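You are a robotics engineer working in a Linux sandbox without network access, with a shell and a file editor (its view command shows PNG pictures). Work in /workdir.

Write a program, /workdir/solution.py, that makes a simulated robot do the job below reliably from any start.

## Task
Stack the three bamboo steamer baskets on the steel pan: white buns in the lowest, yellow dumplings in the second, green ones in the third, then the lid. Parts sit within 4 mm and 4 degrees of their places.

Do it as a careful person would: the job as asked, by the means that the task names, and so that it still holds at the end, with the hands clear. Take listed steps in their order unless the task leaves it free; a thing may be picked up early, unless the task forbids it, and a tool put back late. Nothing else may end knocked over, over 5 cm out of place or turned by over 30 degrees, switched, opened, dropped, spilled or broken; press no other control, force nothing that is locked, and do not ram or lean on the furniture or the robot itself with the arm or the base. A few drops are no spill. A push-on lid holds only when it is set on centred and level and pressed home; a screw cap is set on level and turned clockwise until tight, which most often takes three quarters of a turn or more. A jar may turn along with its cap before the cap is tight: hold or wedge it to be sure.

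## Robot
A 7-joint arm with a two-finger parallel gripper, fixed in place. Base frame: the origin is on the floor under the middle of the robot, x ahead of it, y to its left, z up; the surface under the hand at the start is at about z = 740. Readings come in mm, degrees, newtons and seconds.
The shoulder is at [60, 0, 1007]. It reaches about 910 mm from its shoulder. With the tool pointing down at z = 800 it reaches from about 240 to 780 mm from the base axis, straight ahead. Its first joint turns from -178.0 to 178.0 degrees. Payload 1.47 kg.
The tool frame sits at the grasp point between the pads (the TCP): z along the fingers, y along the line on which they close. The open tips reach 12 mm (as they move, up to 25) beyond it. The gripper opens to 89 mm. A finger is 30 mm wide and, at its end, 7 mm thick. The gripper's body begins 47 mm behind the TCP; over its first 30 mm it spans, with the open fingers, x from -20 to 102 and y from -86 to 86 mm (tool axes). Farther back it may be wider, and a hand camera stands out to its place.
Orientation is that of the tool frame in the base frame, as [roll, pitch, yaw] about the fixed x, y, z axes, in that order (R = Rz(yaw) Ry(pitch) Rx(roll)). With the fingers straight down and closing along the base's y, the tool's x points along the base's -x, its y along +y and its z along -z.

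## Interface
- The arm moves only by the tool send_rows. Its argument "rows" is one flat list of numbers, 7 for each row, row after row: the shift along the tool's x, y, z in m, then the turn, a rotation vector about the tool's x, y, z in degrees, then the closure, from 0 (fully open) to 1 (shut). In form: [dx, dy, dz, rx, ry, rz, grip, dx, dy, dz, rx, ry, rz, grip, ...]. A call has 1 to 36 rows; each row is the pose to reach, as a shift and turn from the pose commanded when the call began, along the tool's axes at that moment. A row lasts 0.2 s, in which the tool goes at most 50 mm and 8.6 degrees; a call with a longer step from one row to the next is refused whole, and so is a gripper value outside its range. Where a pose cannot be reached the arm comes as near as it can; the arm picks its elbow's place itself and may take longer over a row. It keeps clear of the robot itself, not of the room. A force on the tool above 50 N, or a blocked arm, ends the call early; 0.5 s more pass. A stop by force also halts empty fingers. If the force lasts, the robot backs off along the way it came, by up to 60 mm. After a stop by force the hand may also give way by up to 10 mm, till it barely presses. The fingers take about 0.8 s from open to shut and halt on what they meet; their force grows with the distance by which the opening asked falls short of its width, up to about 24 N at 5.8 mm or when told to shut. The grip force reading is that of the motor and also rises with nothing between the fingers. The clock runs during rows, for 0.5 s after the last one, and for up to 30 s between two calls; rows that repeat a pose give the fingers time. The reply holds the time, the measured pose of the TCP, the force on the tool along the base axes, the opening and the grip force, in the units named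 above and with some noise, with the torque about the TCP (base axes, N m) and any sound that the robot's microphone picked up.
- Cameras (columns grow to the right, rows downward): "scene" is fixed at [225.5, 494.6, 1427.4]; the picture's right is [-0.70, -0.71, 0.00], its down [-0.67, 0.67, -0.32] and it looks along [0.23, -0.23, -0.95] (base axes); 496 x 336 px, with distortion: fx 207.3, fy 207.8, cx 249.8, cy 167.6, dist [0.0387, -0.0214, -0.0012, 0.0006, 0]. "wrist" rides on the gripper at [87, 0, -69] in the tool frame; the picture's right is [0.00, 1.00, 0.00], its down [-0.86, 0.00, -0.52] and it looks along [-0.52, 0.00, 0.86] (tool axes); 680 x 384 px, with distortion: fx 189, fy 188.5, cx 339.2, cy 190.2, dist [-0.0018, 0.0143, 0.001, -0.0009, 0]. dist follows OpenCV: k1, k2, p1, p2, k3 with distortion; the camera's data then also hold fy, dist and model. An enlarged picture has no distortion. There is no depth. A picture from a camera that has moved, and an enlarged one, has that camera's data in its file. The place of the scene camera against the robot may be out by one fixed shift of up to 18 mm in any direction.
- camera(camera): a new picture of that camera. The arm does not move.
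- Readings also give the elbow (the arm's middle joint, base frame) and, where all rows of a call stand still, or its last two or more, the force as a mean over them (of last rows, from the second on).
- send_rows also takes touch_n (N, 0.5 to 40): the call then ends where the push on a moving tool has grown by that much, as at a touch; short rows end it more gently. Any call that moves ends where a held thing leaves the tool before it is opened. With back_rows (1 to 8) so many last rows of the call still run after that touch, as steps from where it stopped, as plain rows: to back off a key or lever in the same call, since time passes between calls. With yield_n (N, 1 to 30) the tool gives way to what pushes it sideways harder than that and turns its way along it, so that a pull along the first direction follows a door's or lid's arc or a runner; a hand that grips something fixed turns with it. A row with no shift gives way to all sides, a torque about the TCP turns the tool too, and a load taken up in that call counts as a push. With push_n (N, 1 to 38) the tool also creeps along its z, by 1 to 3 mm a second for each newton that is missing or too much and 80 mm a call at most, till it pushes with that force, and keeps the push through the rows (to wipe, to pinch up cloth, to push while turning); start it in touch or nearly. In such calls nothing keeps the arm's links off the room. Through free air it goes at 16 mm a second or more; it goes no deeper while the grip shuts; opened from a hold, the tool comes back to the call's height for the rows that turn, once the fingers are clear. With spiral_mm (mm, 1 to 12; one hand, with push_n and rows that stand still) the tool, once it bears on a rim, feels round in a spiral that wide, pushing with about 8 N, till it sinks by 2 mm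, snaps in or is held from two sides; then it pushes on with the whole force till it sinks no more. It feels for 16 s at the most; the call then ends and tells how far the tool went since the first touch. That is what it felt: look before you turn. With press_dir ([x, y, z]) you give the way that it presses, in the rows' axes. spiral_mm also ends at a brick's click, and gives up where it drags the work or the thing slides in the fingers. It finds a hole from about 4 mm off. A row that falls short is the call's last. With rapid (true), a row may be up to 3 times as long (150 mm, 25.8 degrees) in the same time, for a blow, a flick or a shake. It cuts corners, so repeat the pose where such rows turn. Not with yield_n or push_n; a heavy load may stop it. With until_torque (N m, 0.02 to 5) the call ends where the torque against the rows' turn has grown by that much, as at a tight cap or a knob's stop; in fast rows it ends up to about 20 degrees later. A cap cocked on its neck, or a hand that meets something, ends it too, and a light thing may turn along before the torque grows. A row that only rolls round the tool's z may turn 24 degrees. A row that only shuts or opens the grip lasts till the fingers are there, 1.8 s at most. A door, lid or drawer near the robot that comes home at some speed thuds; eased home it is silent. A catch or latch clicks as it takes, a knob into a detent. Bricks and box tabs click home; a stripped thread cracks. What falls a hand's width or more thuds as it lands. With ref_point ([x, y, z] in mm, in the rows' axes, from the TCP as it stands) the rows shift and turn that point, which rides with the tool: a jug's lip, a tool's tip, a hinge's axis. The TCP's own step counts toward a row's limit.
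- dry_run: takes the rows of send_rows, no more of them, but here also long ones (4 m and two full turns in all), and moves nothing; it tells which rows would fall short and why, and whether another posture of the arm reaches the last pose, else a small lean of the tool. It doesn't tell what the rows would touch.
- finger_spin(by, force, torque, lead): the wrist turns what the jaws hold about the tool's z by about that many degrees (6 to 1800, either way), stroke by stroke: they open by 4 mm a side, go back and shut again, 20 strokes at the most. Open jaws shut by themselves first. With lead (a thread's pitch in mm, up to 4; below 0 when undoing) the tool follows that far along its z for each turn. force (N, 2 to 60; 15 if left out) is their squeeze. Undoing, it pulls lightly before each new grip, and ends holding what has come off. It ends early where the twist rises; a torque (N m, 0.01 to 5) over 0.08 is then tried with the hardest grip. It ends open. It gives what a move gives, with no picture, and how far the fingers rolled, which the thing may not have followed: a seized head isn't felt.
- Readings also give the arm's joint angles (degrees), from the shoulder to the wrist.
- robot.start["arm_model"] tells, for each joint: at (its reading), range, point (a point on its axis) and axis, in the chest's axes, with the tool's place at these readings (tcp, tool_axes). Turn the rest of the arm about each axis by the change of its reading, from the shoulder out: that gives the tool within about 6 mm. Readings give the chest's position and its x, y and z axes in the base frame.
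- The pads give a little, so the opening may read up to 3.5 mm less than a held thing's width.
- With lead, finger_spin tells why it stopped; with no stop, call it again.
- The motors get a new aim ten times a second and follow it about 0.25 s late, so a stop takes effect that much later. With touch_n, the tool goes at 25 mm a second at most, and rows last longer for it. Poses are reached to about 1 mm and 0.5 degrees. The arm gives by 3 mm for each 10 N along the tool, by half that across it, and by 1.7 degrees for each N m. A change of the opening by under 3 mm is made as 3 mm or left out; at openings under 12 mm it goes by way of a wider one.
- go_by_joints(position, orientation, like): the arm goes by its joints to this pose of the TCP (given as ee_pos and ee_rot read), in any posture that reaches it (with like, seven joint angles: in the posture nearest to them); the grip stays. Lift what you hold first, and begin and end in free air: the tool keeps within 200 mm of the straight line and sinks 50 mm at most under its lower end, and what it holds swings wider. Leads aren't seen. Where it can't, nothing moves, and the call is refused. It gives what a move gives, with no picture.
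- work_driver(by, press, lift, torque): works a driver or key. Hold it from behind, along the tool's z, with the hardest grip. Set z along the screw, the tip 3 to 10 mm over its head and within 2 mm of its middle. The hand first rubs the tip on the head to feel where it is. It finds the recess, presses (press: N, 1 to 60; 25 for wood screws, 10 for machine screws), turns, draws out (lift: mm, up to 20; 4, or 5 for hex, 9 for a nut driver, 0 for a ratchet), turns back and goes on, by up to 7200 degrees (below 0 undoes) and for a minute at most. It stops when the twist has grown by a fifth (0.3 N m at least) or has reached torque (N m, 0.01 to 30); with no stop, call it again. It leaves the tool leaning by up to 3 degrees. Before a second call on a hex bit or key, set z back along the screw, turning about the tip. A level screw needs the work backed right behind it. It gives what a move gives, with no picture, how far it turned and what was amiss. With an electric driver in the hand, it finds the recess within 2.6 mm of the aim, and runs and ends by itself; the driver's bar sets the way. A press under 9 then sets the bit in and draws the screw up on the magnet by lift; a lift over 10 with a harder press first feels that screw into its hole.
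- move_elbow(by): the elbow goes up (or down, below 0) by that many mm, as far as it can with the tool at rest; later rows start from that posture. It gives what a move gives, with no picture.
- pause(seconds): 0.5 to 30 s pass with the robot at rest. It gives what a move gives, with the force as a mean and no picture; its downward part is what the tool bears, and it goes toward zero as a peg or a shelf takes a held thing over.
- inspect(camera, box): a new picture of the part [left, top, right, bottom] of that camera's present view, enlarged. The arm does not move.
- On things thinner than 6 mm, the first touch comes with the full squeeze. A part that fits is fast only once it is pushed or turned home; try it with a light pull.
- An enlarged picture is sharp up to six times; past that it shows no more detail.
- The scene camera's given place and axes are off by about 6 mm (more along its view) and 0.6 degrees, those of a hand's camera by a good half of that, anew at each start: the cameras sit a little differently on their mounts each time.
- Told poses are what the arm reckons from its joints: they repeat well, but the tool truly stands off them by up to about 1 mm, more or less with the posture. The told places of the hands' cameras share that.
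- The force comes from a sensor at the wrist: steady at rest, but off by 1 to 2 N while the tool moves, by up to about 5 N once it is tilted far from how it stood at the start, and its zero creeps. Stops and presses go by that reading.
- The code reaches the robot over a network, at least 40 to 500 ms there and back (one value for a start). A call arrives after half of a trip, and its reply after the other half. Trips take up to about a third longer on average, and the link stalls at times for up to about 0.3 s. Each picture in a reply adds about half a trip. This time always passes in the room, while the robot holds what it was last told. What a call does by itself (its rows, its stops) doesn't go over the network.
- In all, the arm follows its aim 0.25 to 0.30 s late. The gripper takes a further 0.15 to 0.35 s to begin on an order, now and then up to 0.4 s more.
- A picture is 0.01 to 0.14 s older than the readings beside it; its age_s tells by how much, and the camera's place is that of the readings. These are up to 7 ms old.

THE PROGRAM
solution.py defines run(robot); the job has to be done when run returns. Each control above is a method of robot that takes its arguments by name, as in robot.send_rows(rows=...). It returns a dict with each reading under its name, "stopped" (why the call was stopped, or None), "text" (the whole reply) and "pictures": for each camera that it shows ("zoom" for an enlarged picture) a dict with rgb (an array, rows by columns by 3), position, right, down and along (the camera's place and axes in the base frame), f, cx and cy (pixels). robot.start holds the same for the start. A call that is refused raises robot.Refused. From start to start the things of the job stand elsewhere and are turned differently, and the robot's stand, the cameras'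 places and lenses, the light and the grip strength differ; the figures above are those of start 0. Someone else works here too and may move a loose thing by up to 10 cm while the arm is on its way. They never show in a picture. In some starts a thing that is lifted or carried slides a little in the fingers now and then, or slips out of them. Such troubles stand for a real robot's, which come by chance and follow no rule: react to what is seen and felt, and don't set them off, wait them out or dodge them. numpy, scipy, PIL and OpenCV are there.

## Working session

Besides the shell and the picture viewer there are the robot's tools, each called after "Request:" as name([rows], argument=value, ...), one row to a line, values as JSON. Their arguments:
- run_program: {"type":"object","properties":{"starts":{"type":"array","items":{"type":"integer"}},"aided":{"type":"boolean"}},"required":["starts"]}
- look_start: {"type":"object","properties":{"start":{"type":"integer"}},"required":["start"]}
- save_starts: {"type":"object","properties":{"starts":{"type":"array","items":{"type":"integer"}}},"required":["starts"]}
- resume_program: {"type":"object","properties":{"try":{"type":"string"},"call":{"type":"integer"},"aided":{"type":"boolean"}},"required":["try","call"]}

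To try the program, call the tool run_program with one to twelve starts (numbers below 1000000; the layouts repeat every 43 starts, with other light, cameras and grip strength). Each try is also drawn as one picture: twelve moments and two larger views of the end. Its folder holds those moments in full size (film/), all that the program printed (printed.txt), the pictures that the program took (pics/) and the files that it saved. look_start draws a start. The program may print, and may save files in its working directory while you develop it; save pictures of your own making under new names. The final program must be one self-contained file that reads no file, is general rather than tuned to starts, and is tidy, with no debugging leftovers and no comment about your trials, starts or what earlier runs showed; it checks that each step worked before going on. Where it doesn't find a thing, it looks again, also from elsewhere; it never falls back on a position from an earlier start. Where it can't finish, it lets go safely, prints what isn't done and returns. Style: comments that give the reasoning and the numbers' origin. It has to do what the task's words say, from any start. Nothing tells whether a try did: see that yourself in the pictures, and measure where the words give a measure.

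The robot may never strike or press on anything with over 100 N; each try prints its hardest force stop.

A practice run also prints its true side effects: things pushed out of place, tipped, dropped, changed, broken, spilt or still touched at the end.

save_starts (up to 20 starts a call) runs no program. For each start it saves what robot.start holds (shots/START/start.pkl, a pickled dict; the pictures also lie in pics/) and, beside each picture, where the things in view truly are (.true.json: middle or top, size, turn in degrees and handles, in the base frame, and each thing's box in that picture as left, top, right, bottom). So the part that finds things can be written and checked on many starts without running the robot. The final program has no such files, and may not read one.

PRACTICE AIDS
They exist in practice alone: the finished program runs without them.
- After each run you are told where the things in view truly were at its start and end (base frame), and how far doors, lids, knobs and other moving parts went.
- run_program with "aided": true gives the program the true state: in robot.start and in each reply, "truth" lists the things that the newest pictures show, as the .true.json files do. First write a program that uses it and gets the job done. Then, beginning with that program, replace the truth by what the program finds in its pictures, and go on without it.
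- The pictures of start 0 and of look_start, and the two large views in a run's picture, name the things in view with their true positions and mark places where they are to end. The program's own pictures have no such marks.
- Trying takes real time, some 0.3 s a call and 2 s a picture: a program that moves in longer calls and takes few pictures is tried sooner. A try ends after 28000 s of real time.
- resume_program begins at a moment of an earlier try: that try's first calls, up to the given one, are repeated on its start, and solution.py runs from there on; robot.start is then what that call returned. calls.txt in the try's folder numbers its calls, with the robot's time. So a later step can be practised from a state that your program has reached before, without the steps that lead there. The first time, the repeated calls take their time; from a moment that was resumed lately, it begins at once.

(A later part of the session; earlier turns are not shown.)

```bash
cd /workdir && sed -n 311,610p src/e_job.py; cat src/c_arm.py
```

```text
        for spot in self.spots(self.rim()):
            self.look_down(np.r_[spot[:2], self.rim()[2]], 260)
            for at in find(self.view(past_stack=False), top.kind, np.r_[spot[:2], top.at[2, 3]], 160):
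                self.shift_stack(at[:3, 3] - top.at[:3, 3])
                pan = self.room.stack[0]
                self.look_down(moved(pan.at, np.array([[0, -90, PAN.height]]))[0], self.CLOSE + 50)
                yaw = yaw_of(with_heading(self.view(pan.at[:3, 3], 140), PAN, pan.at))
                pan.at = pan.at @ pose(yaw=wrap(yaw - yaw_of(pan.at), 180))
                self.choose_overlook()
                return
        raise Trouble("the stack is not to be seen")

    def review(self, kind):
        """Look down on the stack and note the things of this step that rest on it."""
        self.room.on_top = self.room.on_top if kind in FOODS else self.room.on_top[:1]
        for _ in range(3):
            self.look_from(self.overlook)
            view = self.view(self.rim(), 125, past_stack=False)
            if kind not in FOODS:
                for at in find(view, kind, self.seat(kind)[:3, 3], 20):
                    at = raised(fit(view, kind, at, RAISED, (4, 2.5)), -self.height_error)
                    self.room.on_top = [Thing(kind, with_heading(view, kind, at))]
                    return
            offset = self.stack_offset(view)
            if offset is not None:
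                self.shift_stack(offset)
                top = self.room.stack[-1]
                self.height_error = (fit(view, top.kind, top.at, RAISED, (4, 2.5)) - top.at)[2, 3]
                self.room.on_top = self.contents(view, kind) if kind in FOODS else []
                return
            self.recover_stack()
        raise Trouble("the top of the stack does not show clearly")

    def contents(self, view, kind):
        """The food in the top basket, upright or not."""
        seat = self.seat(kind)
        things = [Thing(kind, at) for at in find(view, kind, seat[:3, 3], 45) if apart(at, seat) < 55]
        for spot in patches(view, kind, seat[:3, 3], 45):
            if apart(pose(*spot), seat) < 55 and all(np.linalg.norm((spot - t.middle())[:2]) > 18 for t in things):
                things += filter(None, [self.examine(kind, spot)])
        return things

    def miss(self, thing, place):
        """How far a thing is from a place, as a share of the 4 mm and 4 degrees allowed."""
        kind, seat = thing.kind, self.seat(thing.kind)
        own = pose(*kind.spread * unit(place), place + 90 * (kind is GREEN))
        # It has to sit right both on the part under it and over the pan.
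        aside = max(apart(thing.at, pose(*part.at[:3, 3], yaw_of(seat)) @ own)
                    for part in (self.room.stack[0], self.room.stack[-1]))
        turn = abs(wrap(yaw_of(thing.at) - yaw_of(seat @ own), kind.period)) if kind.period else 0
        return max(aside, abs(thing.at[2, 3] - seat[2, 3]), turn) / 4

    def do_step(self, kind):
        """Bring things of a kind to the stack, and put right those that sit badly, until all its places are filled."""
        tries, self.tried, self.dismissed, self.deeper = len(kind.places) + self.SPARE_TRIES, [], [], 0.0
        for attempt in range(tries + 1):
            try:
                self.review(kind)
                # Until the tries run short, a margin is kept for the camera's error and for what goes on a basket.
                allowed = 1 if attempt >= tries - 3 else 0.6 if kind is BASKET else 0.8
                free = [p for p in kind.places if all(self.miss(thing, p) > allowed for thing in self.room.on_top)]
                astray = [t for t in self.room.on_top if all(self.miss(t, p) > allowed for p in kind.places)]
                if not free:
                    if kind not in FOODS:
                        part = self.room.on_top.pop()
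                        self.room.stack.append(Thing(kind, pose(*part.at[:2, 3], self.seat(kind)[2, 3], yaw_of(part.at))))
                    self.room.on_top = []
                    return
                if attempt < tries:
                    self.bring(max(astray, key=Thing.toppled) if astray else self.fetch(kind), free)
            except Again as why:
                print(f"{kind.name}: {why}; trying again")
                self.let_go()
        raise Trouble(f"the {kind.name} does not get into its place")

    # ------------------------------------------------ taking and putting

    def staging(self, kind, hands):
        """Where the hand waits before it goes down. A basket or the lid would hide the stack, so it stays back."""
        if kind in FOODS:
            return raised(hands, BASKET.height - BASKET_FLOOR + self.HOVER)
        back = np.broadcast_to(np.eye(4), hands.shape).copy()
        back[..., :3, 3] = -50 * unit(yaw_of(hands)) + (0, 0, NEST + self.HOVER)
        return back @ hands

    def putting_costs(self, kind, places, ways, without=None):
        """The settings at these places, and the cost of each setting (rows) in each way of holding (columns)."""
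        own, cost = settings(kind, places)
        hands = (self.seat(kind) @ own)[:, None] @ ways
        via = self.staging(kind, hands)
        over = raised(hands, max((via - hands)[..., 2, 3].max(), self.retreat(kind)))
        return own, cost[:, None] + self.room.awkwardness(hands, kind.width + kind.slack[-1], (via, over), without)

    def retreat(self, kind):
        """How far the open hand has to rise to be clear of a thing on the stack."""
        return (BASKET.height - BASKET_FLOOR if kind in FOODS else kind.height) - kind.tips + 7

    def repeats(self, hands):
        """A cost for grips like those already made in this step."""
        return sum(8 * (np.linalg.norm((hands - earlier) @ (80, 0, 0, 1), axis=-1) < 15) for earlier in self.tried)

    def upright_grip(self, thing, places):
        """The grip that suits both where a thing stands and the places, if any, that it may go to."""
        kind, room = thing.kind, self.room
        ways, cost = grips(kind)
        # In a basket there is little room, so the hand may come down off centre and draw the food in as it closes.
        cramped = kind in FOODS and room.holder(thing.at) is not None
        yaw, aside = every([0] if kind.period else np.arange(0, 360, 15), (-3, -1.5, 0, 1.5, 3) if cramped else [0])
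        approaches = (pose(yaw=yaw) @ pose(y=aside))[:, None] @ ways
        hands = thing.at @ approaches
        lift = (BASKET.height - BASKET_FLOOR if cramped else kind.height) - kind.tips + self.HOVER
        cost = cost + (aside[:, None] / 1.5) ** 2 + self.repeats(hands)
        if places:
            cost += self.putting_costs(kind, places, ways, thing)[1].min(0)
        total = np.array([cost + room.awkwardness(hands, kind.width + slack, [raised(hands, lift)], thing) + 1.5 * i
                          for i, slack in enumerate(kind.slack)])
        opening, turn, way = np.unravel_index(total.argmin(), total.shape)
        return Grip(thing, total.min(), approaches[turn, way], ways[way], kind.width, kind.slack[opening], lift)

    def best_grip(self, thing, places=()):
        if not thing.toppled():
            return self.upright_grip(thing, places)
        floor, options = self.room.floor(pose(*thing.middle())), []
        for hands, width, cost in lying_grips(thing):
            for i, slack in enumerate(thing.kind.slack):
                total = cost + self.room.leaning_costs(hands, width + slack, floor, thing) + self.repeats(hands) + 1.5 * i
                way = np.linalg.inv(thing.at) @ hands[total.argmin()]
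                options.append(Grip(thing, total.min(), way, way, width, slack, 60))
        return min(options, key=lambda grip: grip.cost)

    def bring(self, thing, places):
        """Move a thing to one of these places. If it is toppled or wedged in, deal with that instead."""
        room = self.room
        if thing.kind is GREEN and self.deeper and not thing.toppled():
            # One has been dropped, and from above the edge of its foot can pass for its crest.
            closer = self.examine(GREEN, thing.middle())
            thing.at = closer.at if closer and closer.toppled() else thing.at
        grip = self.best_grip(thing, places)
        if thing.kind in FOODS and room.blocked(grip):
            others = [self.best_grip(other) for other in room.loose + room.on_top if other.kind in FOODS
                      and 0 < np.linalg.norm(other.middle() - thing.middle()) < 70]
            grip = min([other for other in others if not room.blocked(other)] or [grip], key=lambda other: other.cost)
        if not grip.cost < 150:
            raise Trouble(f"there is no way to grip the {thing.kind.name}")
        self.take(grip)
        if grip.thing is thing and not thing.toppled():
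            self.put(places)
        else:
            print(f"Standing a {grip.thing.kind.name} on a free spot first.")
            self.set_aside()

    def take(self, grip):
        thing, kind, arm = grip.thing, grip.thing.kind, self.arm
        hand = thing.at @ grip.approach
        self.tried.append(hand)
        arm.asked_gap = grip.width + grip.slack
        if thing.toppled():
            # Whatever comes of this grip, it will have to be looked at anew.
            self.room.forget(thing)
        self.travel(raised(hand, grip.lift))
        if thing in self.room.loose:
            # A last look, from the posture of the grip: someone may have moved it while the arm was on its way.
            at = refind(self.view(thing.middle(), kind.radius + 25), kind, thing.at)
            if at is None or apart(at, thing.at) > 6 or abs(wrap(yaw_of(at) - yaw_of(thing.at))) > 8:
                raise Again("it is no longer where it was")
            hand = at @ grip.approach
            self.travel(raised(hand, grip.lift))
        if arm.feel_down(hand, self.deeper) > 2.5:
            raise Again("the fingers met something on the way down")
        if kind in FOODS:
            gripped = arm.pinch(kind.hold + grip.width - kind.width, kind.squeeze)
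        else:
            arm.grip(kind.hold)
            gripped = abs(arm.gap - kind.width) < 3.5
        if not gripped:
            arm.grip(grip.width + kind.slack[-1])
            raise Again("the fingers did not close on it")
        self.room.forget(thing)
        # The fingers centre the thing between them; in the other directions it stays where it was.
        drift = (np.linalg.inv(arm.measured) @ hand)[:3, 3] * (1, 0, 1)
        self.held, self.origin, self.width = Thing(kind, pose(*drift) @ np.linalg.inv(grip.way)), arm.at, grip.width

    def free_spots(self):
        """Frames on open ground, and a cost that tells how freely the hand can lean either way along their x axes."""
        room = self.room
        spots, cost = room.open_spots(self.middle_of(TRAY))
        tall = [thing.at for thing in room.loose + room.stack if thing.kind in (PAN, BASKET, LID)]
        cost += (np.maximum(180 - np.min([apart(spots, at) for at in tall], 0), 0) / 10
                 + np.abs(apart(spots, pose(*self.arm.shoulder)) - 520) / 60
                 + 100 * np.array([not room.may_hold_food(spot[:3, 3]) for spot in spots])
                 # The counter's edge is not mapped, so the tray is preferred.
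                 + 5 * (spots[:, 2, 3] == COUNTER))
        which, twist = every(np.argsort(cost)[:24], np.arange(-120, 121, 30))
        frames, cost = spots[which] @ pose(yaw=twist), cost[which]
        for lean in (-30, 30):
            cost += np.minimum(room.leaning_costs(frames @ pose(z=16, lean=lean) @ pose(z=18), 54, frames[:, 2, 3]), 20)
        return frames, cost

    def set_aside(self):
        """Put the held food on a free spot, as nearly upright as the grip allows."""
        gap, (frames, cost), options = self.width + self.held.kind.slack[-1], self.free_spots(), []
        for lean in LEANS:
            turned = Thing(self.held.kind, pose(lean=lean) @ self.held.at)
            foot = moved(turned.at, BODIES[turned.kind])[:, 2].min()
            # It is let go just over the floor, or from as much higher as the fingertips need.
            drop = max(1, foot - moved(pose(lean=lean), hand_points(gap)[0])[:, 2].min() + 2.5)
            hands = frames @ pose(*-turned.middle()[:2], drop - foot, 0, lean)
            total = cost + self.room.leaning_costs(hands, gap, frames[:, 2, 3]) + tilt_of(turned.at) / 2 + drop / 2
            options.append((total.min(), hands[total.argmin()]))
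        total, hand = min(options, key=lambda option: option[0])
        if not total < 200:
            raise Again("there is no free spot for it")
        self.travel(raised(hand, 45))
        self.arm.feel_down(hand)
        self.release()
        self.scan(np.r_[hand[:2, 3], COUNTER], True)

    def check_hold(self):
        """Make sure that the thing is still in the hand, and measure how a basket or the lid hangs in it."""
        kind, hand = self.held.kind, self.arm.measured
        at = hand @ self.held.at
        view = self.eyes.view(Thing(kind, at).middle() if kind in FOODS else None, 50)
        if not (has_colour(view, Thing(kind, at)) if kind in FOODS else abs(self.arm.gap - kind.width) < 3.5):
            self.held, self.deeper = None, 1.0
            raise Again("it is not in the fingers")
        # A tilt is hard to see from here, so it is assumed only if a plain shift does not explain the picture.
        for free, least in () if kind in FOODS else ((SLID, 0.8), (SWUNG, 0.65)):
            fits = [fit(view, kind, raised(at, -slid), free, frame=hand) for slid in (0, 4, 8)]
            shares = [agreement(view, kind, now) for now in fits]
            if max(shares) > least:
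                self.held.at = np.linalg.inv(hand) @ fits[np.argmax(shares)]
                return

    def put(self, places):
        """Set the held thing down in the best of these places."""
        kind, arm = self.held.kind, self.arm
        for _ in range(4):
            own, cost = self.putting_costs(kind, places, np.linalg.inv(self.held.at)[None])
            if not cost.min() < 150:
                raise Again("its place cannot be reached in this grip")
            place = self.seat(kind) @ own[cost.argmin()]
            planned = place @ np.linalg.inv(self.held.at)
            self.travel(self.staging(kind, planned))
            self.check_hold()
            offset = self.stack_offset(self.view(self.rim(), 95, past_stack=False))
            if offset is None:
                raise Again("the stack is no longer where it was")
            # A small offset is the arm's own in this posture. A larger one means that the stack has moved.
            if np.linalg.norm(offset) > 3:
                self.shift_stack(offset)
            hand = pose(*offset) @ place @ np.linalg.inv(self.held.at)
            if apart(hand, planned) < 6:
                break
        arm.follow([arm.line(raised(hand, self.staging(kind, hand)[2, 3] - hand[2, 3]))], 15)
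        # Food is let go just over the slats. A basket or the lid goes down until it bears.
        if arm.feel_down(hand, 0 if kind in FOODS else 3) > 14:
            raise Again("it met something on the way down")
        self.room.on_top.append(Thing(kind, arm.measured @ self.held.at))
        self.release()

    def release(self):
        kind, self.held = self.held.kind, None
        self.arm.grip(self.width + kind.slack[-1])
        self.arm.rise(self.retreat(kind))

    def let_go(self):
        """Get the hand empty and free: what it holds goes back to where it was taken from."""
        try:
            if self.held:
                self.check_hold()
                self.travel(raised(self.origin, 60))
                self.arm.feel_down(self.origin)
        except Again as why:
            print(f"Putting it back: {why}")
        with suppress(Again):
            if self.held:
                thing = Thing(self.held.kind, self.arm.measured @ self.held.at)
                if thing.at[2, 3] < COUNTER + 10 and not thing.toppled():
                    self.room.add(thing)
                self.release()
            else:
                self.arm.rise(50)


def run(robot):
    job = Job(robot)
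    try:
        job.build()
        print("Done: the steamer is stacked and closed.")
    except (Trouble, Again, robot.Refused) as why:
        print(f"Stopped: {why}. Not done: {', '.join(kind.name for kind in job.steps)}.")
        with suppress(robot.Refused):
            job.let_go()


# ---------------------------------------------------------------- the arm

class Arm:
    """Moves the hand and keeps track of where it is. A path is an array with the `numbers` of its poses."""

    # The hand's own frame puts the wrist joint 247 mm over the TCP and 76 mm to the side of it,
    # and upper arm and forearm stretch to 648.8 mm (from the arm's model).
    WRIST_UP, WRIST_SIDE, STRETCH_LIMITS = 247, 76, (190, 640)
    TWIST_LIMIT = 155    # the last joint turns by 175 either way; a lean takes up some of that

    def __init__(self, robot):
        start = robot.start
        self.robot, self.asked_gap = robot, OPEN
        self.sag = 0.0    # how much lower the hand stands than the robot tells
        self.shoulder = start["chest position"] + np.dot(start["arm_model"]["point"][0], start["chest axes"])
        self.note(start)
        # A move by the joints may sink by 50 mm, and has to clear the whole stack even so.
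        self.home = raised(self.measured, max(COUNTER + STACK_HEIGHT + 70 - self.measured[2, 3], 0))

    def note(self, reply, aim=None):
        """Rows count from the pose last commanded. It is known only from the aim and the reading: take their mean."""
        self.reply, self.gap = reply, reply["finger_gap"]
        told = pose(*reply["ee_pos"], reply["ee_rot"][2], -reply["ee_rot"][1], reply["ee_rot"][0])
        self.at = self.measured = raised(told @ TOOL, -self.sag)
        if aim is not None and not reply["stopped"] and self.distance_to(aim) < 3:
            self.at = aim @ pose(*numbers(np.linalg.inv(aim) @ self.measured) / 2)

    def distance_to(self, at):
        return np.linalg.norm((self.measured - at)[:3, 3])

    def heading(self, at):
        return heading_of(at[..., :3, 3] - self.shoulder)

    def twist(self, hands):
        """How far the last joint is from its middle, where the camera is on the side away from the robot."""
        return wrap(yaw_of(hands) - self.heading(hands))

    def stretch(self, hands):
        """The distance from the shoulder to the wrist joint."""
        up = hands[..., :3, 2]
        offset = hands[..., :3, 3] + self.WRIST_UP * up - self.shoulder
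        along = (offset * up).sum(-1)
        return np.hypot(along, np.linalg.norm(offset - along[..., None] * up, axis=-1) - self.WRIST_SIDE)

    def out_of_reach(self, hands):
        stretch = self.stretch(hands)
        return np.abs(stretch - np.clip(stretch, *self.STRETCH_LIMITS))

    def flipped(self):
        """Whether the wrist has swung through its straight pose into the other posture, which soon runs out of range."""
        return self.reply["joint angles"][5] < 0 or abs(self.reply["joint angles"][4]) > 110

    def go_home(self):
        """Back to the posture of the start, high over the counter."""
        start = self.robot.start
        self.rise(max(self.home[2, 3] - self.at[2, 3], 0))
        with suppress(self.robot.Refused):
            self.note(self.robot.go_by_joints(position=self.home[:3, 3].tolist(),
                                              orientation=[float(x) for x in start["ee_rot"]],
                                              like=[float(x) for x in start["joint angles"]]))

    def line(self, goal, pivot=(0, 0, 0)):
        """The path to a pose on which the hand's point `pivot` goes straight and the last joint stays in its range."""
        ends, joint = np.array([numbers(self.at), numbers(goal)]), self.reply["joint angles"][6]
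        ends[:, 3] = (self.heading(self.at) - joint + wrap(self.twist(self.at) + joint),
                      self.heading(goal) + self.twist(goal))
        path = np.linspace(*ends, 41)
        swing = pose(0, 0, 0, *path[:, 3:].T)[:, :3, :3] @ pivot
        path[:, :3] += np.linspace(swing[0], swing[-1], len(path)) - swing
        return path

    def send(self, poses, **options):
        """One row for each pose. Tells why the call was stopped, if it was."""
        steps = np.linalg.inv(self.at @ TOOL) @ poses @ TOOL
        turns = Rotation.from_matrix(steps[:, :3, :3]).as_rotvec(degrees=True)
        rows = np.column_stack([steps[:, :3, 3] / 1000, turns, np.full(len(poses), 1 - self.asked_gap / OPEN)])
        self.note(self.robot.send_rows(rows=rows.ravel().tolist(), **options), poses[-1])
        return self.reply["stopped"]

    def follow(self, legs, pace):
        """Go along these paths at up to `pace` mm and 7 degrees a row, easing in and out of each."""
        calls = [[]]
        for path in legs:
            steps = np.diff(path, axis=0)
            rows = np.r_[0, np.cumsum(np.maximum(np.linalg.norm(steps[:, :3], axis=1) / pace,
                                                 np.linalg.norm(steps[:, 3:], axis=1) / 7))]
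            if rows[-1] < 0.005:
                continue
            # A call's turn has to stay under half a circle, so long paths go in pieces.
            marks = np.linspace(0, rows[-1], int(rows[-1] / 20) + 2)
            for low, high in zip(marks, marks[1:]):
                speeds = np.convolve(np.ones(int(high - low) + 1), np.ones(3))
                at = low + (high - low) * np.r_[np.cumsum(speeds) / speeds.sum(), 1]
                if len(calls[-1]) + len(at) > 36 or (low > 0 and calls[-1]):
                    calls.append([])
                calls[-1] += list(pose(*(np.interp(at, rows, column) for column in path.T)))
        for poses in filter(None, calls):
            if self.send(np.array(poses)):
                raise Again(self.reply["stopped"])

    def feel_down(self, goal, beyond=0):
        """Creep down to a pose close by, or so far beyond it, until a touch. Tells how far above it the hand stayed."""
        unloaded = self.reply["force"][2]
        for _ in range(3):
            path = self.line(raised(goal, -beyond))
            # A stop takes effect a row late, and the arm presses with 3 N more for each mm: hence the short rows.
            count = min(int((self.distance_to(goal) + beyond) / 2.2) + 1, 35)
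            shares = np.r_[1:count + 1, count] / count
            self.send(pose(*(path[0] + shares[:, None] * (path[-1] - path[0])).T), touch_n=2.7)
            short = self.measured[2, 3] - goal[2, 3]
            # The force reads up to 2 N off while the tool moves, so an early stop with no load is tried again.
            if short < 2.5 or self.reply["force"][2] > unloaded + 1.2:
                break
        return short

    def rise(self, by):
        self.follow([self.line(raised(self.at, by))], 15)

    def grip(self, gap):
        self.asked_gap = gap
        self.send(np.array([self.at] * 2))

    def pinch(self, gap, force):
        """Close on soft food no deeper than this force needs, and tell if it is reached."""
        wide = self.asked_gap
        # The opening cannot be changed by less than 3 mm, so each narrower try starts from wide open again.
        for narrower in (0, 0.3, 0.6, 1, 1.5, 2.1, 2.8):
            # One reading is 0.3 N off, so six are averaged. While the fingers still hunt, theirs do not count.
            forces = []
            for _ in range(20):
                self.grip(gap - narrower)
                calm = not self.reply["stopped"] and self.reply["grasp_force"] < 3
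                forces = forces + [self.reply["grasp_force"]] if calm else []
                if len(forces) == 6:
                    break
            if forces and np.mean(forces) > force:
                return True
            self.grip(wide)
        return False


class Eyes:
    """The wrist camera."""

    def __init__(self, robot, arm):
        self.robot, self.arm, self.lens = robot, arm, robot.start["pictures"]["wrist"]
        # The camera's told place strays from the hand's by over 1 mm, so it is reckoned from the hand's pose.
        self.mount = self.told_mount = np.linalg.inv(arm.measured) @ camera_pose(self.lens)
        self.cast = None

    def view(self, point=None, half=0):
        """A picture of all that is in view, or an enlarged one of what lies within `half` of a point."""
        if point is None:
            picture = self.robot.camera(camera="wrist")["pictures"]["wrist"]
        else:
            ring = point + half * unit(np.arange(0, 360, 15))
            where = pixels(self.lens, self.arm.measured @ self.mount, ring)[0]
            size = np.array(self.lens["rgb"].shape[1::-1])
            low = np.clip(where.min(0), 0, size - 40)
            box = np.r_[low, np.clip(where.max(0), low + 40, size)]
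            picture = self.robot.inspect(camera="wrist", box=[int(edge) for edge in box])["pictures"]["zoom"]
        if self.cast is None:
            self.cast = colour_cast(picture)
        view = View(picture, self.arm.measured @ self.mount, self.cast)
        for low, high in finger_boxes(self.arm.gap) + BODY_BOXES[:1]:
            view.hide(moved(self.arm.measured, np.column_stack(every(*zip(low, high)))))
        return view

    def calibrate(self, sightings, dots):
        """Find how the camera sits on the hand from pictures of the same dots, taken with the hand turned.

        Each sighting is the hand's pose, a picture, the dots' numbers and their pixels. Tells the typical miss.
        """
        def misses(x):
            mount, shifts = self.told_mount @ pose(*x[:6]), x[7:7 + 2 * len(dots)].reshape(-1, 2)
            points = dots + np.column_stack([shifts, np.full(len(dots), x[6])])
            out = []
            for hand, picture, which, seen in sightings:
                expected, depth = pixels(picture, hand @ mount, points[which])
                out.append((expected - seen) * depth[:, None] / picture["f"])
            # Each miss is scaled by its likely size: 0.4 mm for a dot, 3 mm and 0.25 degrees for the mount.
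            return np.r_[np.vstack(out).ravel() / 0.4, x[:3] / 3, x[3:6] / 0.25, x[6] / 0.5]
        solved = least_squares(misses, np.zeros(7 + 2 * len(dots)), loss="soft_l1", f_scale=2)
        self.mount = self.told_mount @ pose(*solved.x[:6])
        return 0.4 * np.percentile(np.abs(solved.fun[:-7]), 70)
```

```bash
cd /workdir && cat src/b_vision.py; cat dev/dbg.py; sh dev/mk.sh; cat dev/e25.py >> solution.py
```

```text
# ---------------------------------------------------------------- pictures

def log_colours(rgb):
    """Brightness, red over green and green over blue, as logarithms: the last two ignore light and shade."""
    level = np.log(cv2.GaussianBlur(rgb.astype(np.float32), (0, 0), 0.7) + 6)
    return np.dstack([level.mean(2), level[..., 0] - level[..., 1], level[..., 1] - level[..., 2]])


def colour_cast(picture):
    """The camera's cast. Counter and walls are grey and fill most of a wide picture."""
    colours = log_colours(picture["rgb"])
    rows, columns = colours.shape[:2]
    cast = np.median(colours[:rows * 3 // 5, columns // 7:-columns // 7], axis=(0, 1))
    return cast * np.float32([0, 1, 1])


# Measured (red over green, green over blue): bamboo (0.2, 0.37), tray (-0.14, -0.24), bun (0.02, 0.05),
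# green dumpling (-0.2, 0.5), a yellow dumpling's pink top (0.2, 0.07) and its red dot (0.76, 0.65).
GREENNESS = np.float32([0, -2, 1])    # about 0.9 on a green dumpling, and 0 on both bamboo and the tray


def is_bamboo(c):
    return (c[..., 1] > 0.04) & (c[..., 1] < 0.45) & (c[..., 2] > 0.2) & (c[..., 2] < 0.7)


def is_blue(c):
    return c[..., 1] + c[..., 2] < -0.19


def is_grey(c):
    return (np.abs(c[..., 1]) < 0.12) & (c[..., 2] > -0.1) & (c[..., 2] < 0.2)


def is_green(c):
    return (c @ GREENNESS > 0.3) & (c[..., 1] < 0.13) & (c[..., 2] > 0.1)


def is_pink(c):
    return (c[..., 1] > 0.08) & (c[..., 1] > c[..., 2] - 0.03)


def is_yellow(c):
    return (c[..., 1] > 0.05) & (c[..., 2] > 0.6) | is_pink(c)


def is_dot(c):
    return (c[..., 1] > 0.48) & (c[..., 2] > 0.25)


FOOD_COLOURS = {BUN: is_grey, YELLOW: is_yellow, GREEN: is_green}


def camera_pose(picture):
    at = np.eye(4)
    at[:3] = np.column_stack([picture[key] for key in ("right", "down", "along", "position")])
    return at


def pixels(picture, camera, points):
    """Where points show in a picture taken from this camera pose, and their depth."""
    local = (points - camera[:3, 3]) @ camera[:3, :3]
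    depth = np.maximum(local[..., 2], 1.0)
    # The lens model only holds within the picture, whose corners lie about 2.1 focal lengths out.
    x, y = np.clip(local[..., 0] / depth, -2.2, 2.2), np.clip(local[..., 1] / depth, -2.2, 2.2)
    k1, k2, p1, p2, k3 = picture.get("dist", (0,) * 5)
    r2 = x * x + y * y
    gain = 1 + r2 * (k1 + r2 * (k2 + r2 * k3))
    x, y = x * gain + 2 * p1 * x * y + p2 * (r2 + 2 * x * x), y * gain + 2 * p2 * x * y + p1 * (r2 + 2 * y * y)
    return np.stack([picture["cx"] + picture["f"] * x, picture["cy"] + picture.get("fy", picture["f"]) * y], -1), depth


class View:
    """A picture with the pose of its camera."""

    def __init__(self, picture, camera, cast):
        self.picture, self.camera = picture, camera
        self.colours = log_colours(picture["rgb"]) - cast
        self.clear = np.ones(self.colours.shape[:2], np.float32)

    def project(self, points):
        return pixels(self.picture, self.camera, points)[0]

    def grain(self, points):
        """The size of a pixel at these points."""
        return pixels(self.picture, self.camera, points)[1] / self.picture["f"]

    def cover(self, points):
        """The part of the picture that a convex body of these points covers."""
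        border = cv2.convexHull(self.project(points).astype(np.int32))
        return cv2.fillConvexPoly(np.zeros_like(self.clear), border, 1.0)

    def hide(self, points):
        self.clear *= 1 - self.cover(points)

    def sample(self, points):
        """Colours at a 2D array of points, and whether each point is in clear view."""
        where = self.project(points).astype(np.float32)
        return (cv2.remap(self.colours, where, None, cv2.INTER_LINEAR, borderMode=cv2.BORDER_REPLICATE),
                cv2.remap(self.clear, where, None, cv2.INTER_LINEAR) > 0.99)


class Plan:
    """A view redrawn as if seen straight from above, true to scale at the height of `centre`."""

    def __init__(self, view, centre, half, step):
        self.step = step
        offsets = np.arange(-half, half + step / 2, step)
        self.x, self.y = np.meshgrid(offsets, offsets)
        self.points = np.dstack([self.x, self.y, 0 * self.x]) + centre
        self.colours, self.seen = view.sample(self.points)

    def slopes(self, blur):
        """Gradients of the three colour channels as complex numbers, whose angle is a heading."""
        smooth = cv2.GaussianBlur(self.colours, (0, 0), blur / self.step)
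        dy, dx = np.gradient(smooth, self.step, axis=(0, 1))
        return dx + 1j * dy

    def blobs(self, mask, least, most):
        """The points of each connected patch whose area lies in this range."""
        count, labels, stats, _ = cv2.connectedComponentsWithStats((mask & self.seen).astype(np.uint8))
        return [self.points[labels == i] for i in range(1, count)
                if least <= stats[i, cv2.CC_STAT_AREA] * self.step ** 2 <= most]

    def circles(self, radii, least):
        """Centres round which the edges run along circles of these radii, the best first."""
        slopes = self.slopes(max(self.step, 1.0))
        # Squaring makes dark-to-light and light-to-dark alike; 0.012 per mm is the slope of mere grain.
        field = (slopes ** 2).sum(2) / ((np.abs(slopes) ** 2).sum(2) + 0.012 ** 2) * self.seen
        n = int(max(radii) / self.step) + 3
        offset = self.step * (np.arange(-n, n + 1) + 1j * np.arange(-n, n + 1)[:, None])
        band = sum(np.exp(-((np.abs(offset) - r) / (1.5 * self.step)) ** 2) for r in radii)
        band /= band.sum()
        kernel = band * np.exp(2j * np.angle(offset))

        def summed(image, weights):
            return cv2.filter2D(image.astype(np.float32), -1, weights, borderType=cv2.BORDER_CONSTANT)
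        share = summed(self.seen, band)
        score = (summed(field.real, kernel.real) + summed(field.imag, kernel.imag)) / np.maximum(share, 0.5)
        peaks = (score >= cv2.dilate(score, np.ones((n, n), np.uint8))) & (score > least)
        return self.points[peaks][np.argsort(-score[peaks])]


# ---------------------------------------------------------------- finding things

def outline(view, kind, at):
    """A thing's edges in its own frame: points (station, edge, xyz) and an outward direction per station."""
    if not kind.rings or Thing(kind, at).toppled():
        return silhouette(view, kind, at)
    normals = unit(np.arange(0, 360, 3.0))
    return np.stack([normals * r + (0, 0, z) for r, z in kind.rings], 1), normals


def silhouette(view, kind, at):
    """The line at which a piece of food ends in a view, laid out as `outline` does."""
    body = BODIES[kind]
    corners = body[ConvexHull(view.project(moved(at, body))).vertices]
    corners = np.vstack([corners, corners[:1]])
    length = np.r_[0, np.cumsum(np.linalg.norm(np.diff(corners, axis=0), axis=1))]
    points = np.column_stack([np.interp(np.linspace(0, length[-1], 72, endpoint=False), length, c) for c in corners.T])
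    eye = (np.linalg.inv(at) @ view.camera)[:3, 3]
    normals = np.cross(np.roll(points, -1, 0) - np.roll(points, 1, 0), points - eye)
    normals *= np.sign(((points - body.mean(0)) * normals).sum(1))[:, None] / np.linalg.norm(normals, axis=1)[:, None]
    return points[:, None], normals


def edge_offsets(view, points, normals, reach):
    """For each station: how far along its normal the edges fit best, how strong they are, and if it is in view."""
    grain = float(np.median(view.grain(points)))
    step = max(0.15, 0.4 * grain)
    shifts = np.arange(-reach - 2 * grain - 1, reach + 2 * grain + 1, step)
    lines = points[:, :, None] + normals[:, None, None] * shifts[:, None]
    colours, seen = view.sample(lines.reshape(-1, len(shifts), 3))
    slope = gaussian_filter1d(colours, max(0.3, 0.8 * grain) / step, axis=1, order=1, mode="nearest") / step
    # The square root lets several faint edges in the right spacing outweigh a single strong one.
    strength = np.sqrt(np.linalg.norm(slope * (1, 1.5, 1.5), axis=2)).reshape(lines.shape[:3]).mean(1)
    best = np.argmax(strength * (np.abs(shifts) <= reach) * (1 - 0.2 * (shifts / reach) ** 2), axis=1)
    return shifts[best], strength[np.arange(len(best)), best], seen.reshape(lines.shape[:3]).all((1, 2))


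# Which of a pose's six numbers a fit may change.
LEVEL, TURNED, RAISED, SLID, SWUNG = (0, 1), (0, 1, 3), (0, 1, 2), (0, 2), (0, 2, 4)


def fit(view, kind, at, free=LEVEL, reaches=(7, 4, 2.5), frame=None):
    """Move a pose until the thing's edges lie on the picture's; along the axes of `frame`, or else level ones."""
    frame = pose(*at[:3, 3]) if frame is None else frame
    within, change = np.linalg.inv(frame) @ at, np.zeros(6)
    for reach in reaches:
        own, normals = outline(view, kind, at)
        points, normals = moved(at, own), normals @ at[:3, :3].T
        offsets, _, seen = edge_offsets(view, points, normals, reach)
        if seen.mean() < 0.2:
            break
        own, points, normals, offsets = own[seen, 0], points[seen, 0], normals[seen], offsets[seen]
        found = view.project(points + normals * offsets[:, None])
        # Misses are taken across the edge in the picture, and scaled to mm at the thing.
        along = view.project(points + np.cross(normals, at[:3, 2]) * bool(kind.rings)) - view.project(points)
        out = view.project(points + normals) - view.project(points)
        out -= along * ((out * along).sum(1) / ((along ** 2).sum(1) + 1e-9))[:, None]
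        out *= (view.grain(points) / np.linalg.norm(out, axis=1))[:, None]

        def misses(x):
            # The last unknown grows the outline: blur makes a bright thing look a little larger.
            change[list(free)] = x[:-1]
            shown = view.project(moved(frame @ pose(*change) @ within, own))
            return np.r_[((shown - found) * out).sum(1) + x[-1], 0.01 * x[:-1], x[-1] * (1 if free is LEVEL else 10)]
        misses(least_squares(misses, np.r_[change[list(free)], 0], loss="cauchy", f_scale=reach / 6, x_scale=1.0,
                             xtol=1e-3, ftol=1e-4).x)
        at = frame @ pose(*change) @ within
    return at


def fit_freely(views, kind, at):
    """Shift and turn a piece of food any way until its outline lies on edges in all views. Gives their strength too."""
    for reach in (7, 7, 5, 4, 3, 3, 2, 2):
        middle, rows = Thing(kind, at).middle(), []
        for view in views:
            own, normals = silhouette(view, kind, at)
            points, normals = moved(at, own), normals @ at[:3, :3].T
            offsets, strength, seen = edge_offsets(view, points, normals, reach)
            # How far each station moves outwards for a mm along, and a degree about, each axis.
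            rows.append(np.c_[normals, np.radians(np.cross(points[:, 0] - middle, normals)), offsets, strength * seen])
        rates, (offsets, strength) = np.vstack(rows)[:, :6], np.vstack(rows)[:, 6:].T
        step = np.zeros(6)
        for _ in range(4):
            weighted = rates.T * strength / (1 + ((rates @ step - offsets) * 4 / reach) ** 2)
            step = np.linalg.solve(weighted @ rates + np.diag([0.05] * 3 + [0.005] * 3), weighted @ offsets)
        at = pose(*middle + step[:3], step[5], -step[4], step[3]) @ pose(*-middle) @ at
    return at, np.mean(strength / (1 + ((rates @ step - offsets) / 0.6) ** 2))


def agreement(view, kind, at):
    """The share of a thing's outline along which the clearest edge for some way round lies on it."""
    own, normals = outline(view, kind, at)
    if kind is GREEN:
        # Its crest can show more clearly than its shaded foot, so it is judged by colour: green within, none without.
        colours, seen = view.sample(moved(at, own + normals[:, None] * [[-2.5], [3]]))
        green = is_green(colours)[seen.all(1)]
        return np.mean(green[:, 0] & ~green[:, 1]) if len(green) > 0.2 * len(own) else 0.0
    close = 0.8 + 0.6 * view.grain(at[:3, 3])
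    offsets, _, seen = edge_offsets(view, moved(at, own), normals @ at[:3, :3].T, 4 * close)
    if seen.mean() < 0.2:
        return 0.0
    return np.mean(np.abs(offsets[seen] - np.clip(np.median(offsets[seen]), -0.8 * close, 0.8 * close)) < close)


def share_of(view, test, at, radii, height):
    """The share of points on these circles round a pose whose colour passes a test."""
    colours, seen = view.sample(moved(at, np.stack([unit(np.arange(0, 360, 10)) * r + (0, 0, height) for r in radii])))
    return test(colours)[seen].mean() if seen.any() else 0.0


def has_colour(view, thing):
    """Whether a piece of food, whichever way up, has its kind's colour well within its outline."""
    colours, seen = view.sample(0.3 * thing.middle() + 0.7 * moved(thing.at, BODIES[thing.kind])[None])
    # Much else is as grey as a bun, so its test is the strictest.
    return seen.any() and FOOD_COLOURS[thing.kind](colours)[seen].mean() > (0.85 if thing.kind is BUN else 0.65)


def looks_like(view, kind, at):
    """Whether the colours within a fitted outline are those of this kind of thing."""
    if kind is PAN:
        return min(share_of(view, is_grey, at, radii, PAN.height) for radii in ((68, 72, 76), (15, 30, 45, 60))) > 0.7
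    if kind is BUN:
        return share_of(view, is_grey, at, (4, 9, 14), 20) > 0.8
    if kind is YELLOW:
        return share_of(view, is_pink, at, (6, 8), 29) > 0.6
    if kind is GREEN:
        return share_of(view, is_green, at, (3, 7), 14) > 0.8
    rim = kind.rings[0][1]
    if share_of(view, is_bamboo, at, (66,), rim) < 0.7:
        return False
    # The lid is as bright as its rim all over; a basket's shaded inside is far darker (by about 0.6).
    colours, seen = view.sample(moved(at, np.stack([unit(np.arange(0, 360, 5)) * r + (0, 0, rim) for r in (66.5, 25, 35, 45, 50)])))
    if not seen[1:].any():
        return False
    hollow = np.median(colours[0, seen[0], 0]) - np.percentile(colours[1:, :, 0][seen[1:]], 30) > 0.25
    return hollow == (kind is BASKET)


def shows_pleats(view, kind, at):
    """Whether a bun or a green dumpling has its pleats on top: the outline alone is much the same upside down."""
    plan = Plan(view, at[:3, 3] + at[:3, 2] * (kind.height - 2), 14, 0.5)
    fine, coarse = (cv2.GaussianBlur(plan.colours[..., 0], (0, 0), blur / plan.step) for blur in (0.8, 2))
    # Measured ripple in brightness: a bun's knot over 2.2 %, else under 0.7; a crest over 4 %, else under 2.4.
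    return np.std((fine - coarse)[np.hypot(plan.x, plan.y) < 8]) > (0.013 if kind is BUN else 0.031)


def refind(view, kind, at, least=0.55):
    """The exact pose of a thing that stands upright within a few mm of this one, or None."""
    at = fit(view, kind, at, TURNED if kind is GREEN else LEVEL)
    if kind in (BUN, GREEN) and not shows_pleats(view, kind, at):
        return None
    return at if agreement(view, kind, at) > least and looks_like(view, kind, at) else None


def find(view, kind, centre, half):
    """Poses of all things of a kind that stand at the height of `centre` and within `half` of it."""
    height = {BUN: 11, GREEN: 8, YELLOW: DOT_HEIGHT}.get(kind) or kind.rings[0][1]
    step = max(0.5 if kind is YELLOW else 1.0, (half + kind.radius) / 350)
    plan = Plan(view, np.add(centre, (0, 0, height)), half + kind.radius, step)
    if kind is YELLOW:
        guesses = [pose(*blob.mean(0)) for blob in plan.blobs(is_dot(plan.colours), 10, 110)]
    elif kind is GREEN:
        guesses = [pose(*blob.mean(0), long_axis(blob)) for blob in plan.blobs(is_green(plan.colours), 600, 2600)]
    else:
        radii = [BUN.radius + 0.7] if kind is BUN else [r for r, _ in kind.rings[:2]]
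        guesses = [pose(*point) for point in plan.circles(radii, 0.3)[:12]]
    found = []
    for guess in guesses:
        guess = raised(guess, -height)
        if kind is GREEN:
            guess = right_way_round(view, guess)
        at = refind(view, kind, guess, 0.72)
        if at is not None and all(apart(at, other) > kind.radius / 2 for other in found):
            found.append(at)
    return found


def patches(view, kind, centre, half):
    """The middles of all patches with the colour and size of this food, whichever way up it may be."""
    plan = Plan(view, np.add(centre, (0, 0, kind.height / 2)), half + kind.radius, 1.0)
    if kind is BUN:
        # It is as grey as the counter, but nearly round from every side.
        return [point for point in plan.circles((18, 20.5, 23), 0.33)
                if share_of(view, is_grey, pose(*point), (4, 9, 13), 0) > 0.8]
    mask = cv2.medianBlur(FOOD_COLOURS[kind](plan.colours).astype(np.uint8), 7)
    # Peaks of the distance from the patch's border tell pieces apart that touch.
    depth = cv2.GaussianBlur(cv2.distanceTransform(mask * plan.seen, cv2.DIST_L2, 5), (0, 0), 2)
    return list(plan.points[(depth >= cv2.dilate(depth, np.ones((31, 31), np.uint8))) & (depth > 6)])


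def pink_miss(view, at):
    """The share of a yellow dumpling's picture that is pink where its open top is not, or the other way round."""
    radius, height = YELLOW.rings[0]
    top = view.cover(moved(at, np.vstack([radius * unit(np.arange(0, 360, 20)) + (0, 0, height), (0, 0, DOT_HEIGHT)])))
    top *= (np.linalg.inv(at) @ view.camera)[2, 3] > height
    whole = view.cover(moved(at, BODIES[YELLOW])) * view.clear > 0
    return (np.abs(top[whole] - is_pink(view.colours[whole]))).sum() / max(whole.sum(), 1)


def find_any_way_up(views, kind, point):
    """The pose of the piece of food whose middle is about at a point, or None if there is no such piece."""
    def merit(found):
        at, strength = found
        if kind is BUN and tilt_of(at) < 60 and not any(shows_pleats(view, kind, at) for view in views):
            return 0
        if kind is YELLOW:
            strength *= 1 - np.mean([pink_miss(view, at) for view in views])
        # It rests on something, most likely on the floor, which lies half its height under the point.
        hovers = moved(at, BODIES[kind])[:, 2].min() - point[2] + kind.height / 2
        return strength * (1 - min(abs(hovers) / 100, 0.15))
    at = max((fit_freely(views, kind, pose(*point, yaw, 0, roll) @ pose(z=-kind.height / 2))
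              for yaw in range(0, 360, 30) for roll in (0, 100, -130)), key=merit)[0]
    good = [has_colour(view, Thing(kind, at)) and agreement(view, kind, at) > 0.55 for view in views]
    return at if np.mean(good) >= 0.5 else None


def long_axis(points):
    spread = points[:, :2] - points[:, :2].mean(0)
    return np.degrees(np.angle(((spread[:, 0] + 1j * spread[:, 1]) ** 2).sum())) / 2


def right_way_round(view, at):
    """Of a green dumpling's two possible headings, the one whose bulge is on the side where the picture has it."""
    def miss(trial):
        own, normals = outline(view, GREEN, trial)
        offsets, _, seen = edge_offsets(view, moved(trial, own), normals @ trial[:3, :3].T, 2.5)
        return np.minimum(np.abs(offsets - np.median(offsets)), 1.5)[seen].sum() / max(seen.sum(), 1)
    return min((fit(view, GREEN, at @ pose(yaw=turn), TURNED) for turn in (0, 180)), key=miss)


def edge_heading(view, at, height, radii, blur, fold):
    """The heading across the edges in a ring round a pose; they repeat `fold` times in a full turn."""
    plan = Plan(view, moved(at, np.array([[0, 0, height]]))[0], radii[1] + 3 * blur, 0.5)
    slope = plan.slopes(blur)[..., 0]
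    radius = np.hypot(plan.x, plan.y)
    use = plan.seen & (radius >= radii[0]) & (radius < radii[1])
    return np.degrees(np.angle((np.abs(slope) ** 2 * np.exp(1j * fold * np.angle(slope)))[use].sum())) / fold


def handle_outline(view, kind, at):
    """The pan's two wire handles, laid out as `outline` does: both sides of each straight piece."""
    pieces = [((-14, 104.5), (14, 104.5)), ((20.5, 85), (18.5, 99)), ((-20.5, 85), (-18.5, 99))]
    points, normals = [], []
    for side in (-1, 1):
        for a, b in side * np.array(pieces):
            normal = np.array([b[1] - a[1], a[0] - b[0], 0]) / np.linalg.norm(b - a)
            for p in np.linspace(a, b, 10):
                points.append([np.r_[p, 39] + normal * edge for edge in (-2.3, 2.3)])
                normals.append(normal)
    return np.array(points), np.array(normals)


def with_heading(view, kind, at):
    """The pose turned to the pan's handles, a basket's slats or the lid's weave, as seen from above."""
    if kind is BASKET:
        yaw = edge_heading(view, at, BASKET_FLOOR, (0, 46), 0.7, 2)
    elif kind is LID:
        # The weave's squares give the axes; its broad stripes, which run at 45 degrees, tell x from y.
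        squares, stripes = edge_heading(view, at, 27, (20, 54), 0.5, 4), edge_heading(view, at, 27, (20, 50), 4, 2) + 45
        yaw = stripes + wrap(squares - stripes, 90)
    else:
        own, normals = handle_outline(view, kind, at)

        def strength_at(yaw):
            trial = pose(*at[:3, 3], yaw)
            _, strength, seen = edge_offsets(view, moved(trial, own), normals @ trial[:3, :3].T, 0.8)
            return (strength * seen).sum()
        yaw = max(np.arange(0, 180, 1.5), key=strength_at)
        yaw = max(yaw + np.arange(-1.5, 1.6, 0.25), key=strength_at)
    q = numbers(at)
    return pose(*q[:3], yaw) if tilt_of(at) < 0.1 else at @ pose(yaw=yaw - q[3])


def find_tray(view, centre, half):
    """The tray's pose from its blue patch, or None unless its whole outline is in view."""
    plan = Plan(view, np.add(centre, (0, 0, TRAY.height - 2)), half, max(1.0, half / 400))
    blue = cv2.morphologyEx(is_blue(plan.colours).astype(np.uint8), cv2.MORPH_OPEN, np.ones((3, 3), np.uint8))
    for blob in plan.blobs(blue > 0, 25e3, 75e3):
        middle, size, yaw = cv2.minAreaRect(blob[:, :2].astype(np.float32))
        # Before the camera is calibrated, both sides can show up to 6 % too long or too short.
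        scale = np.sort(size) / TRAY_HALF / 2
        if np.abs(scale - 1).max() < 0.1 and np.ptp(scale) < 0.045:
            return pose(*middle, centre[2], yaw + 90 * (size[0] > size[1]))
    return None




# ---- development only
import pickle, time, traceback
np.set_printoptions(precision=1, suppress=True, linewidth=200)
NAMES = {PAN: 'pan', BASKET: 'basket', LID: 'lid', BUN: 'bun', YELLOW: 'open', GREEN: 'cres', TRAY: 'tray'}
LOG = []; JOINTS = []; TRUTH = [None]; NCALL = [0]; TRACE = []
class Proxy:
    def __init__(s, r): s._r = r; s.start = r.start; s.Refused = r.Refused; TRUTH[0] = r.start.get('truth')
    def __getattr__(s, n):
        f = getattr(s._r, n)
        def g(**k):
            r = f(**k); NCALL[0] += 1
            if r.get('truth') is not None: TRUTH[0] = r['truth']; watch(r['truth'])
            if 'joint angles' in r: JOINTS.append((NCALL[0], *r['joint angles'], *r['ee_pos']))
            if r.get('stopped') and 'as much as' not in r['stopped']: say('STOP', r['stopped'], r.get('force'), r.get('finger_gap'))
            if n == 'send_rows' and any(w in r['text'] for w in ('short', 'sound', 'heard', 'thud')): say('TEXT', r['text'].replace('\n', ' | ')[:600])
            return r
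        return g
SEEN = []
def watch(T):
    j = JOB[0]
    for t in T:
        if not any(n in t['name'] for n in NAMES.values()): continue
        c = np.array(t['centre'])
        if j and j.held and NAMES[j.held.kind] in t['name'] and np.linalg.norm(c - moved(j.arm.measured @ j.held.at, np.array([[0, 0, j.held.kind.height / 2]]))[0]) < 40: continue
        if j and j.held and NAMES[j.held.kind] in t['name'] and c[2] > 775 and np.linalg.norm(c[:2] - j.room.stack[0].at[:2, 3]) > 200: continue
        if any(u['name'] == t['name'] and np.linalg.norm(c - u['centre']) < 4 and abs(u['tilt'] - t['tilt']) < 5 for u in SEEN): continue
        SEEN.append(t)
        if NCALL[0] > 3 and not (j.held and NAMES[j.held.kind] in t['name']) and (not j.room.stack or t['tilt'] > 2 or np.linalg.norm(c[:2] - j.room.stack[0].at[:2, 3]) > 45 or 'pan' in t['name']): say('NEW', t['name'], t['centre'], 'yaw', t['yaw'], 'tilt', t['tilt'])
def say(*a): TRACE.append(' '.join(str(x) for x in (NCALL[0],) + a))
def err(kind, at):
    T = [t for t in TRUTH[0] or [] if NAMES[kind] in t['name']]
    if not T: return ''
    c = moved(at, np.array([[0, 0, kind.height / 2]]))[0]
    t = min(T, key=lambda t: np.linalg.norm(c - t['centre']))
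    return 'err %s yaw %.1f tilt %.1f/%s' % (c - t['centre'], wrap(yaw_of(at) - t['yaw'], kind.period) if kind.period else 0, tilt_of(at), t['tilt'])
def hook(cls, name, before=None, after=None):
    f = getattr(cls, name)
    def g(s, *a, **k):
        if before: before(s, *a, **k)
        r = f(s, *a, **k)
        if after: after(s, r, *a, **k)
        return r
    setattr(cls, name, g)
def rel(s, t):
    k = t.kind; p = min(k.places, key=lambda p: s.miss(t, p)); q = numbers(np.linalg.inv(s.seat(k) @ pose(*k.spread * unit(p), p)) @ t.at)
    return 'rad %.1f tan %.1f dz %.1f turn %.1f pan %.1f' % (*q[:3], wrap(q[3] - 90 * (k is GREEN), k.period) if k.period else 0, apart(s.seat(k), s.room.stack[0].at))
hook(Job, 'stack_offset', after=lambda s, r, v: say('  offset', r, 'raised', (fit(v, s.room.stack[-1].kind, s.room.stack[-1].at, RAISED) - s.room.stack[-1].at)[:3, 3]) if s.held else None)
def hn(arm): q = numbers(arm.measured); return '%s tw %.0f st %.0f' % (q, arm.twist(arm.measured), arm.stretch(arm.measured))
hook(Eyes, 'view', after=lambda s, v, *a, **k: LOG.append(dict(call=NCALL[0], pic=v.picture, hand=s.arm.measured, gap=s.arm.gap, cast=s.cast, mount=s.mount, rigid=True, truth=TRUTH[0], args=a, held=JOB[0].held and (NAMES[JOB[0].held.kind], JOB[0].held.at), who=[f.name for f in traceback.extract_stack()[-6:-2]])))
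hook(Eyes, 'calibrate', after=lambda s, r, si, d: say('cal', [len(x[2]) for x in si], 'miss %.2f' % r, numbers(np.linalg.inv(s.told_mount) @ s.mount).round(2).tolist(), 'cast', (s.cast * 100)))
hook(Job, 'scan', after=lambda s, r, p, f: say('scan', p, [(NAMES[t.kind], *t.at[:2, 3].round().astype(int).tolist()) for t in s.room.loose]))
hook(Job, 'fetch', after=lambda s, t, k: say('fetch', NAMES[k], numbers(t.at)[:4], err(k, t.at)))
hook(Job, 'review', after=lambda s, r, k: say('review', NAMES[k], 'top', err(s.room.stack[-1].kind, s.room.stack[-1].at), *['\n     miss %s %.1f %s %s' % (NAMES[k], 4 * min(s.miss(t, p) for p in k.places), rel(s, t), err(k, t.at)) for t in s.room.on_top]))
hook(Arm, 'pinch', after=lambda s, r, g, f: say('  pinch', r, 'asked %.1f' % s.asked_gap, s.gap, s.reply['grasp_force']))
hook(Job, 'check_hold', after=lambda s, r: say('hold', s.arm.gap, s.arm.reply['grasp_force'], err(s.held.kind, s.arm.measured @ s.held.at)))
hook(Arm, 'feel_down', after=lambda s, r, g, f=0: say('  down short %.1f' % r, 'touch' if s.reply['stopped'] else '', s.reply['force'], hn(s), 'xy %.1f' % apart(s.measured, g)))
hook(Job, 'examine', after=lambda s, t, k, p: say('examine', p, t and (t.middle(), err(k, t.at))))
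hook(Job, 'take', before=lambda s, g: say('grip cost %.1f' % g.cost, 'BLOCKED' * bool(s.room.blocked(g))), after=lambda s, r, g: say('took', NAMES[g.thing.kind], hn(s.arm), 'gap', s.arm.gap, 'F', s.arm.reply['grasp_force'], 'width %.1f' % g.width))
hook(Arm, 'go_home', after=lambda s, r: say('HOME', s.reply['joint angles'], s.reply['ee_pos']))
hook(Job, 'release', before=lambda s: say('  release tilt %.0f' % tilt_of(s.arm.measured @ s.held.at), err(s.held.kind, s.arm.measured @ s.held.at)) if traceback.extract_stack()[-3].name == 'set_aside' else None)
JOB = [None]
hook(Job, 'build', before=lambda s: JOB.__setitem__(0, s))
_run = run; _print = print
def print(*a): say('PRINT', *a); _print(NCALL[0], *a)
def run(robot):
    t0 = time.time(); c0 = time.process_time()
    try: _run(Proxy(robot))
    except Exception: print(traceback.format_exc())
    finally:
        _print('calls', NCALL[0], 'pics', len(LOG), 'real %.0f cpu %.0f' % (time.time() - t0, time.process_time() - c0))
        open('trace.txt', 'w').write('\n'.join(TRACE) + '\n'); pickle.dump(LOG, open('log.pkl', 'wb')); np.save('joints.npy', np.array(JOINTS))
1773 solution.py
```

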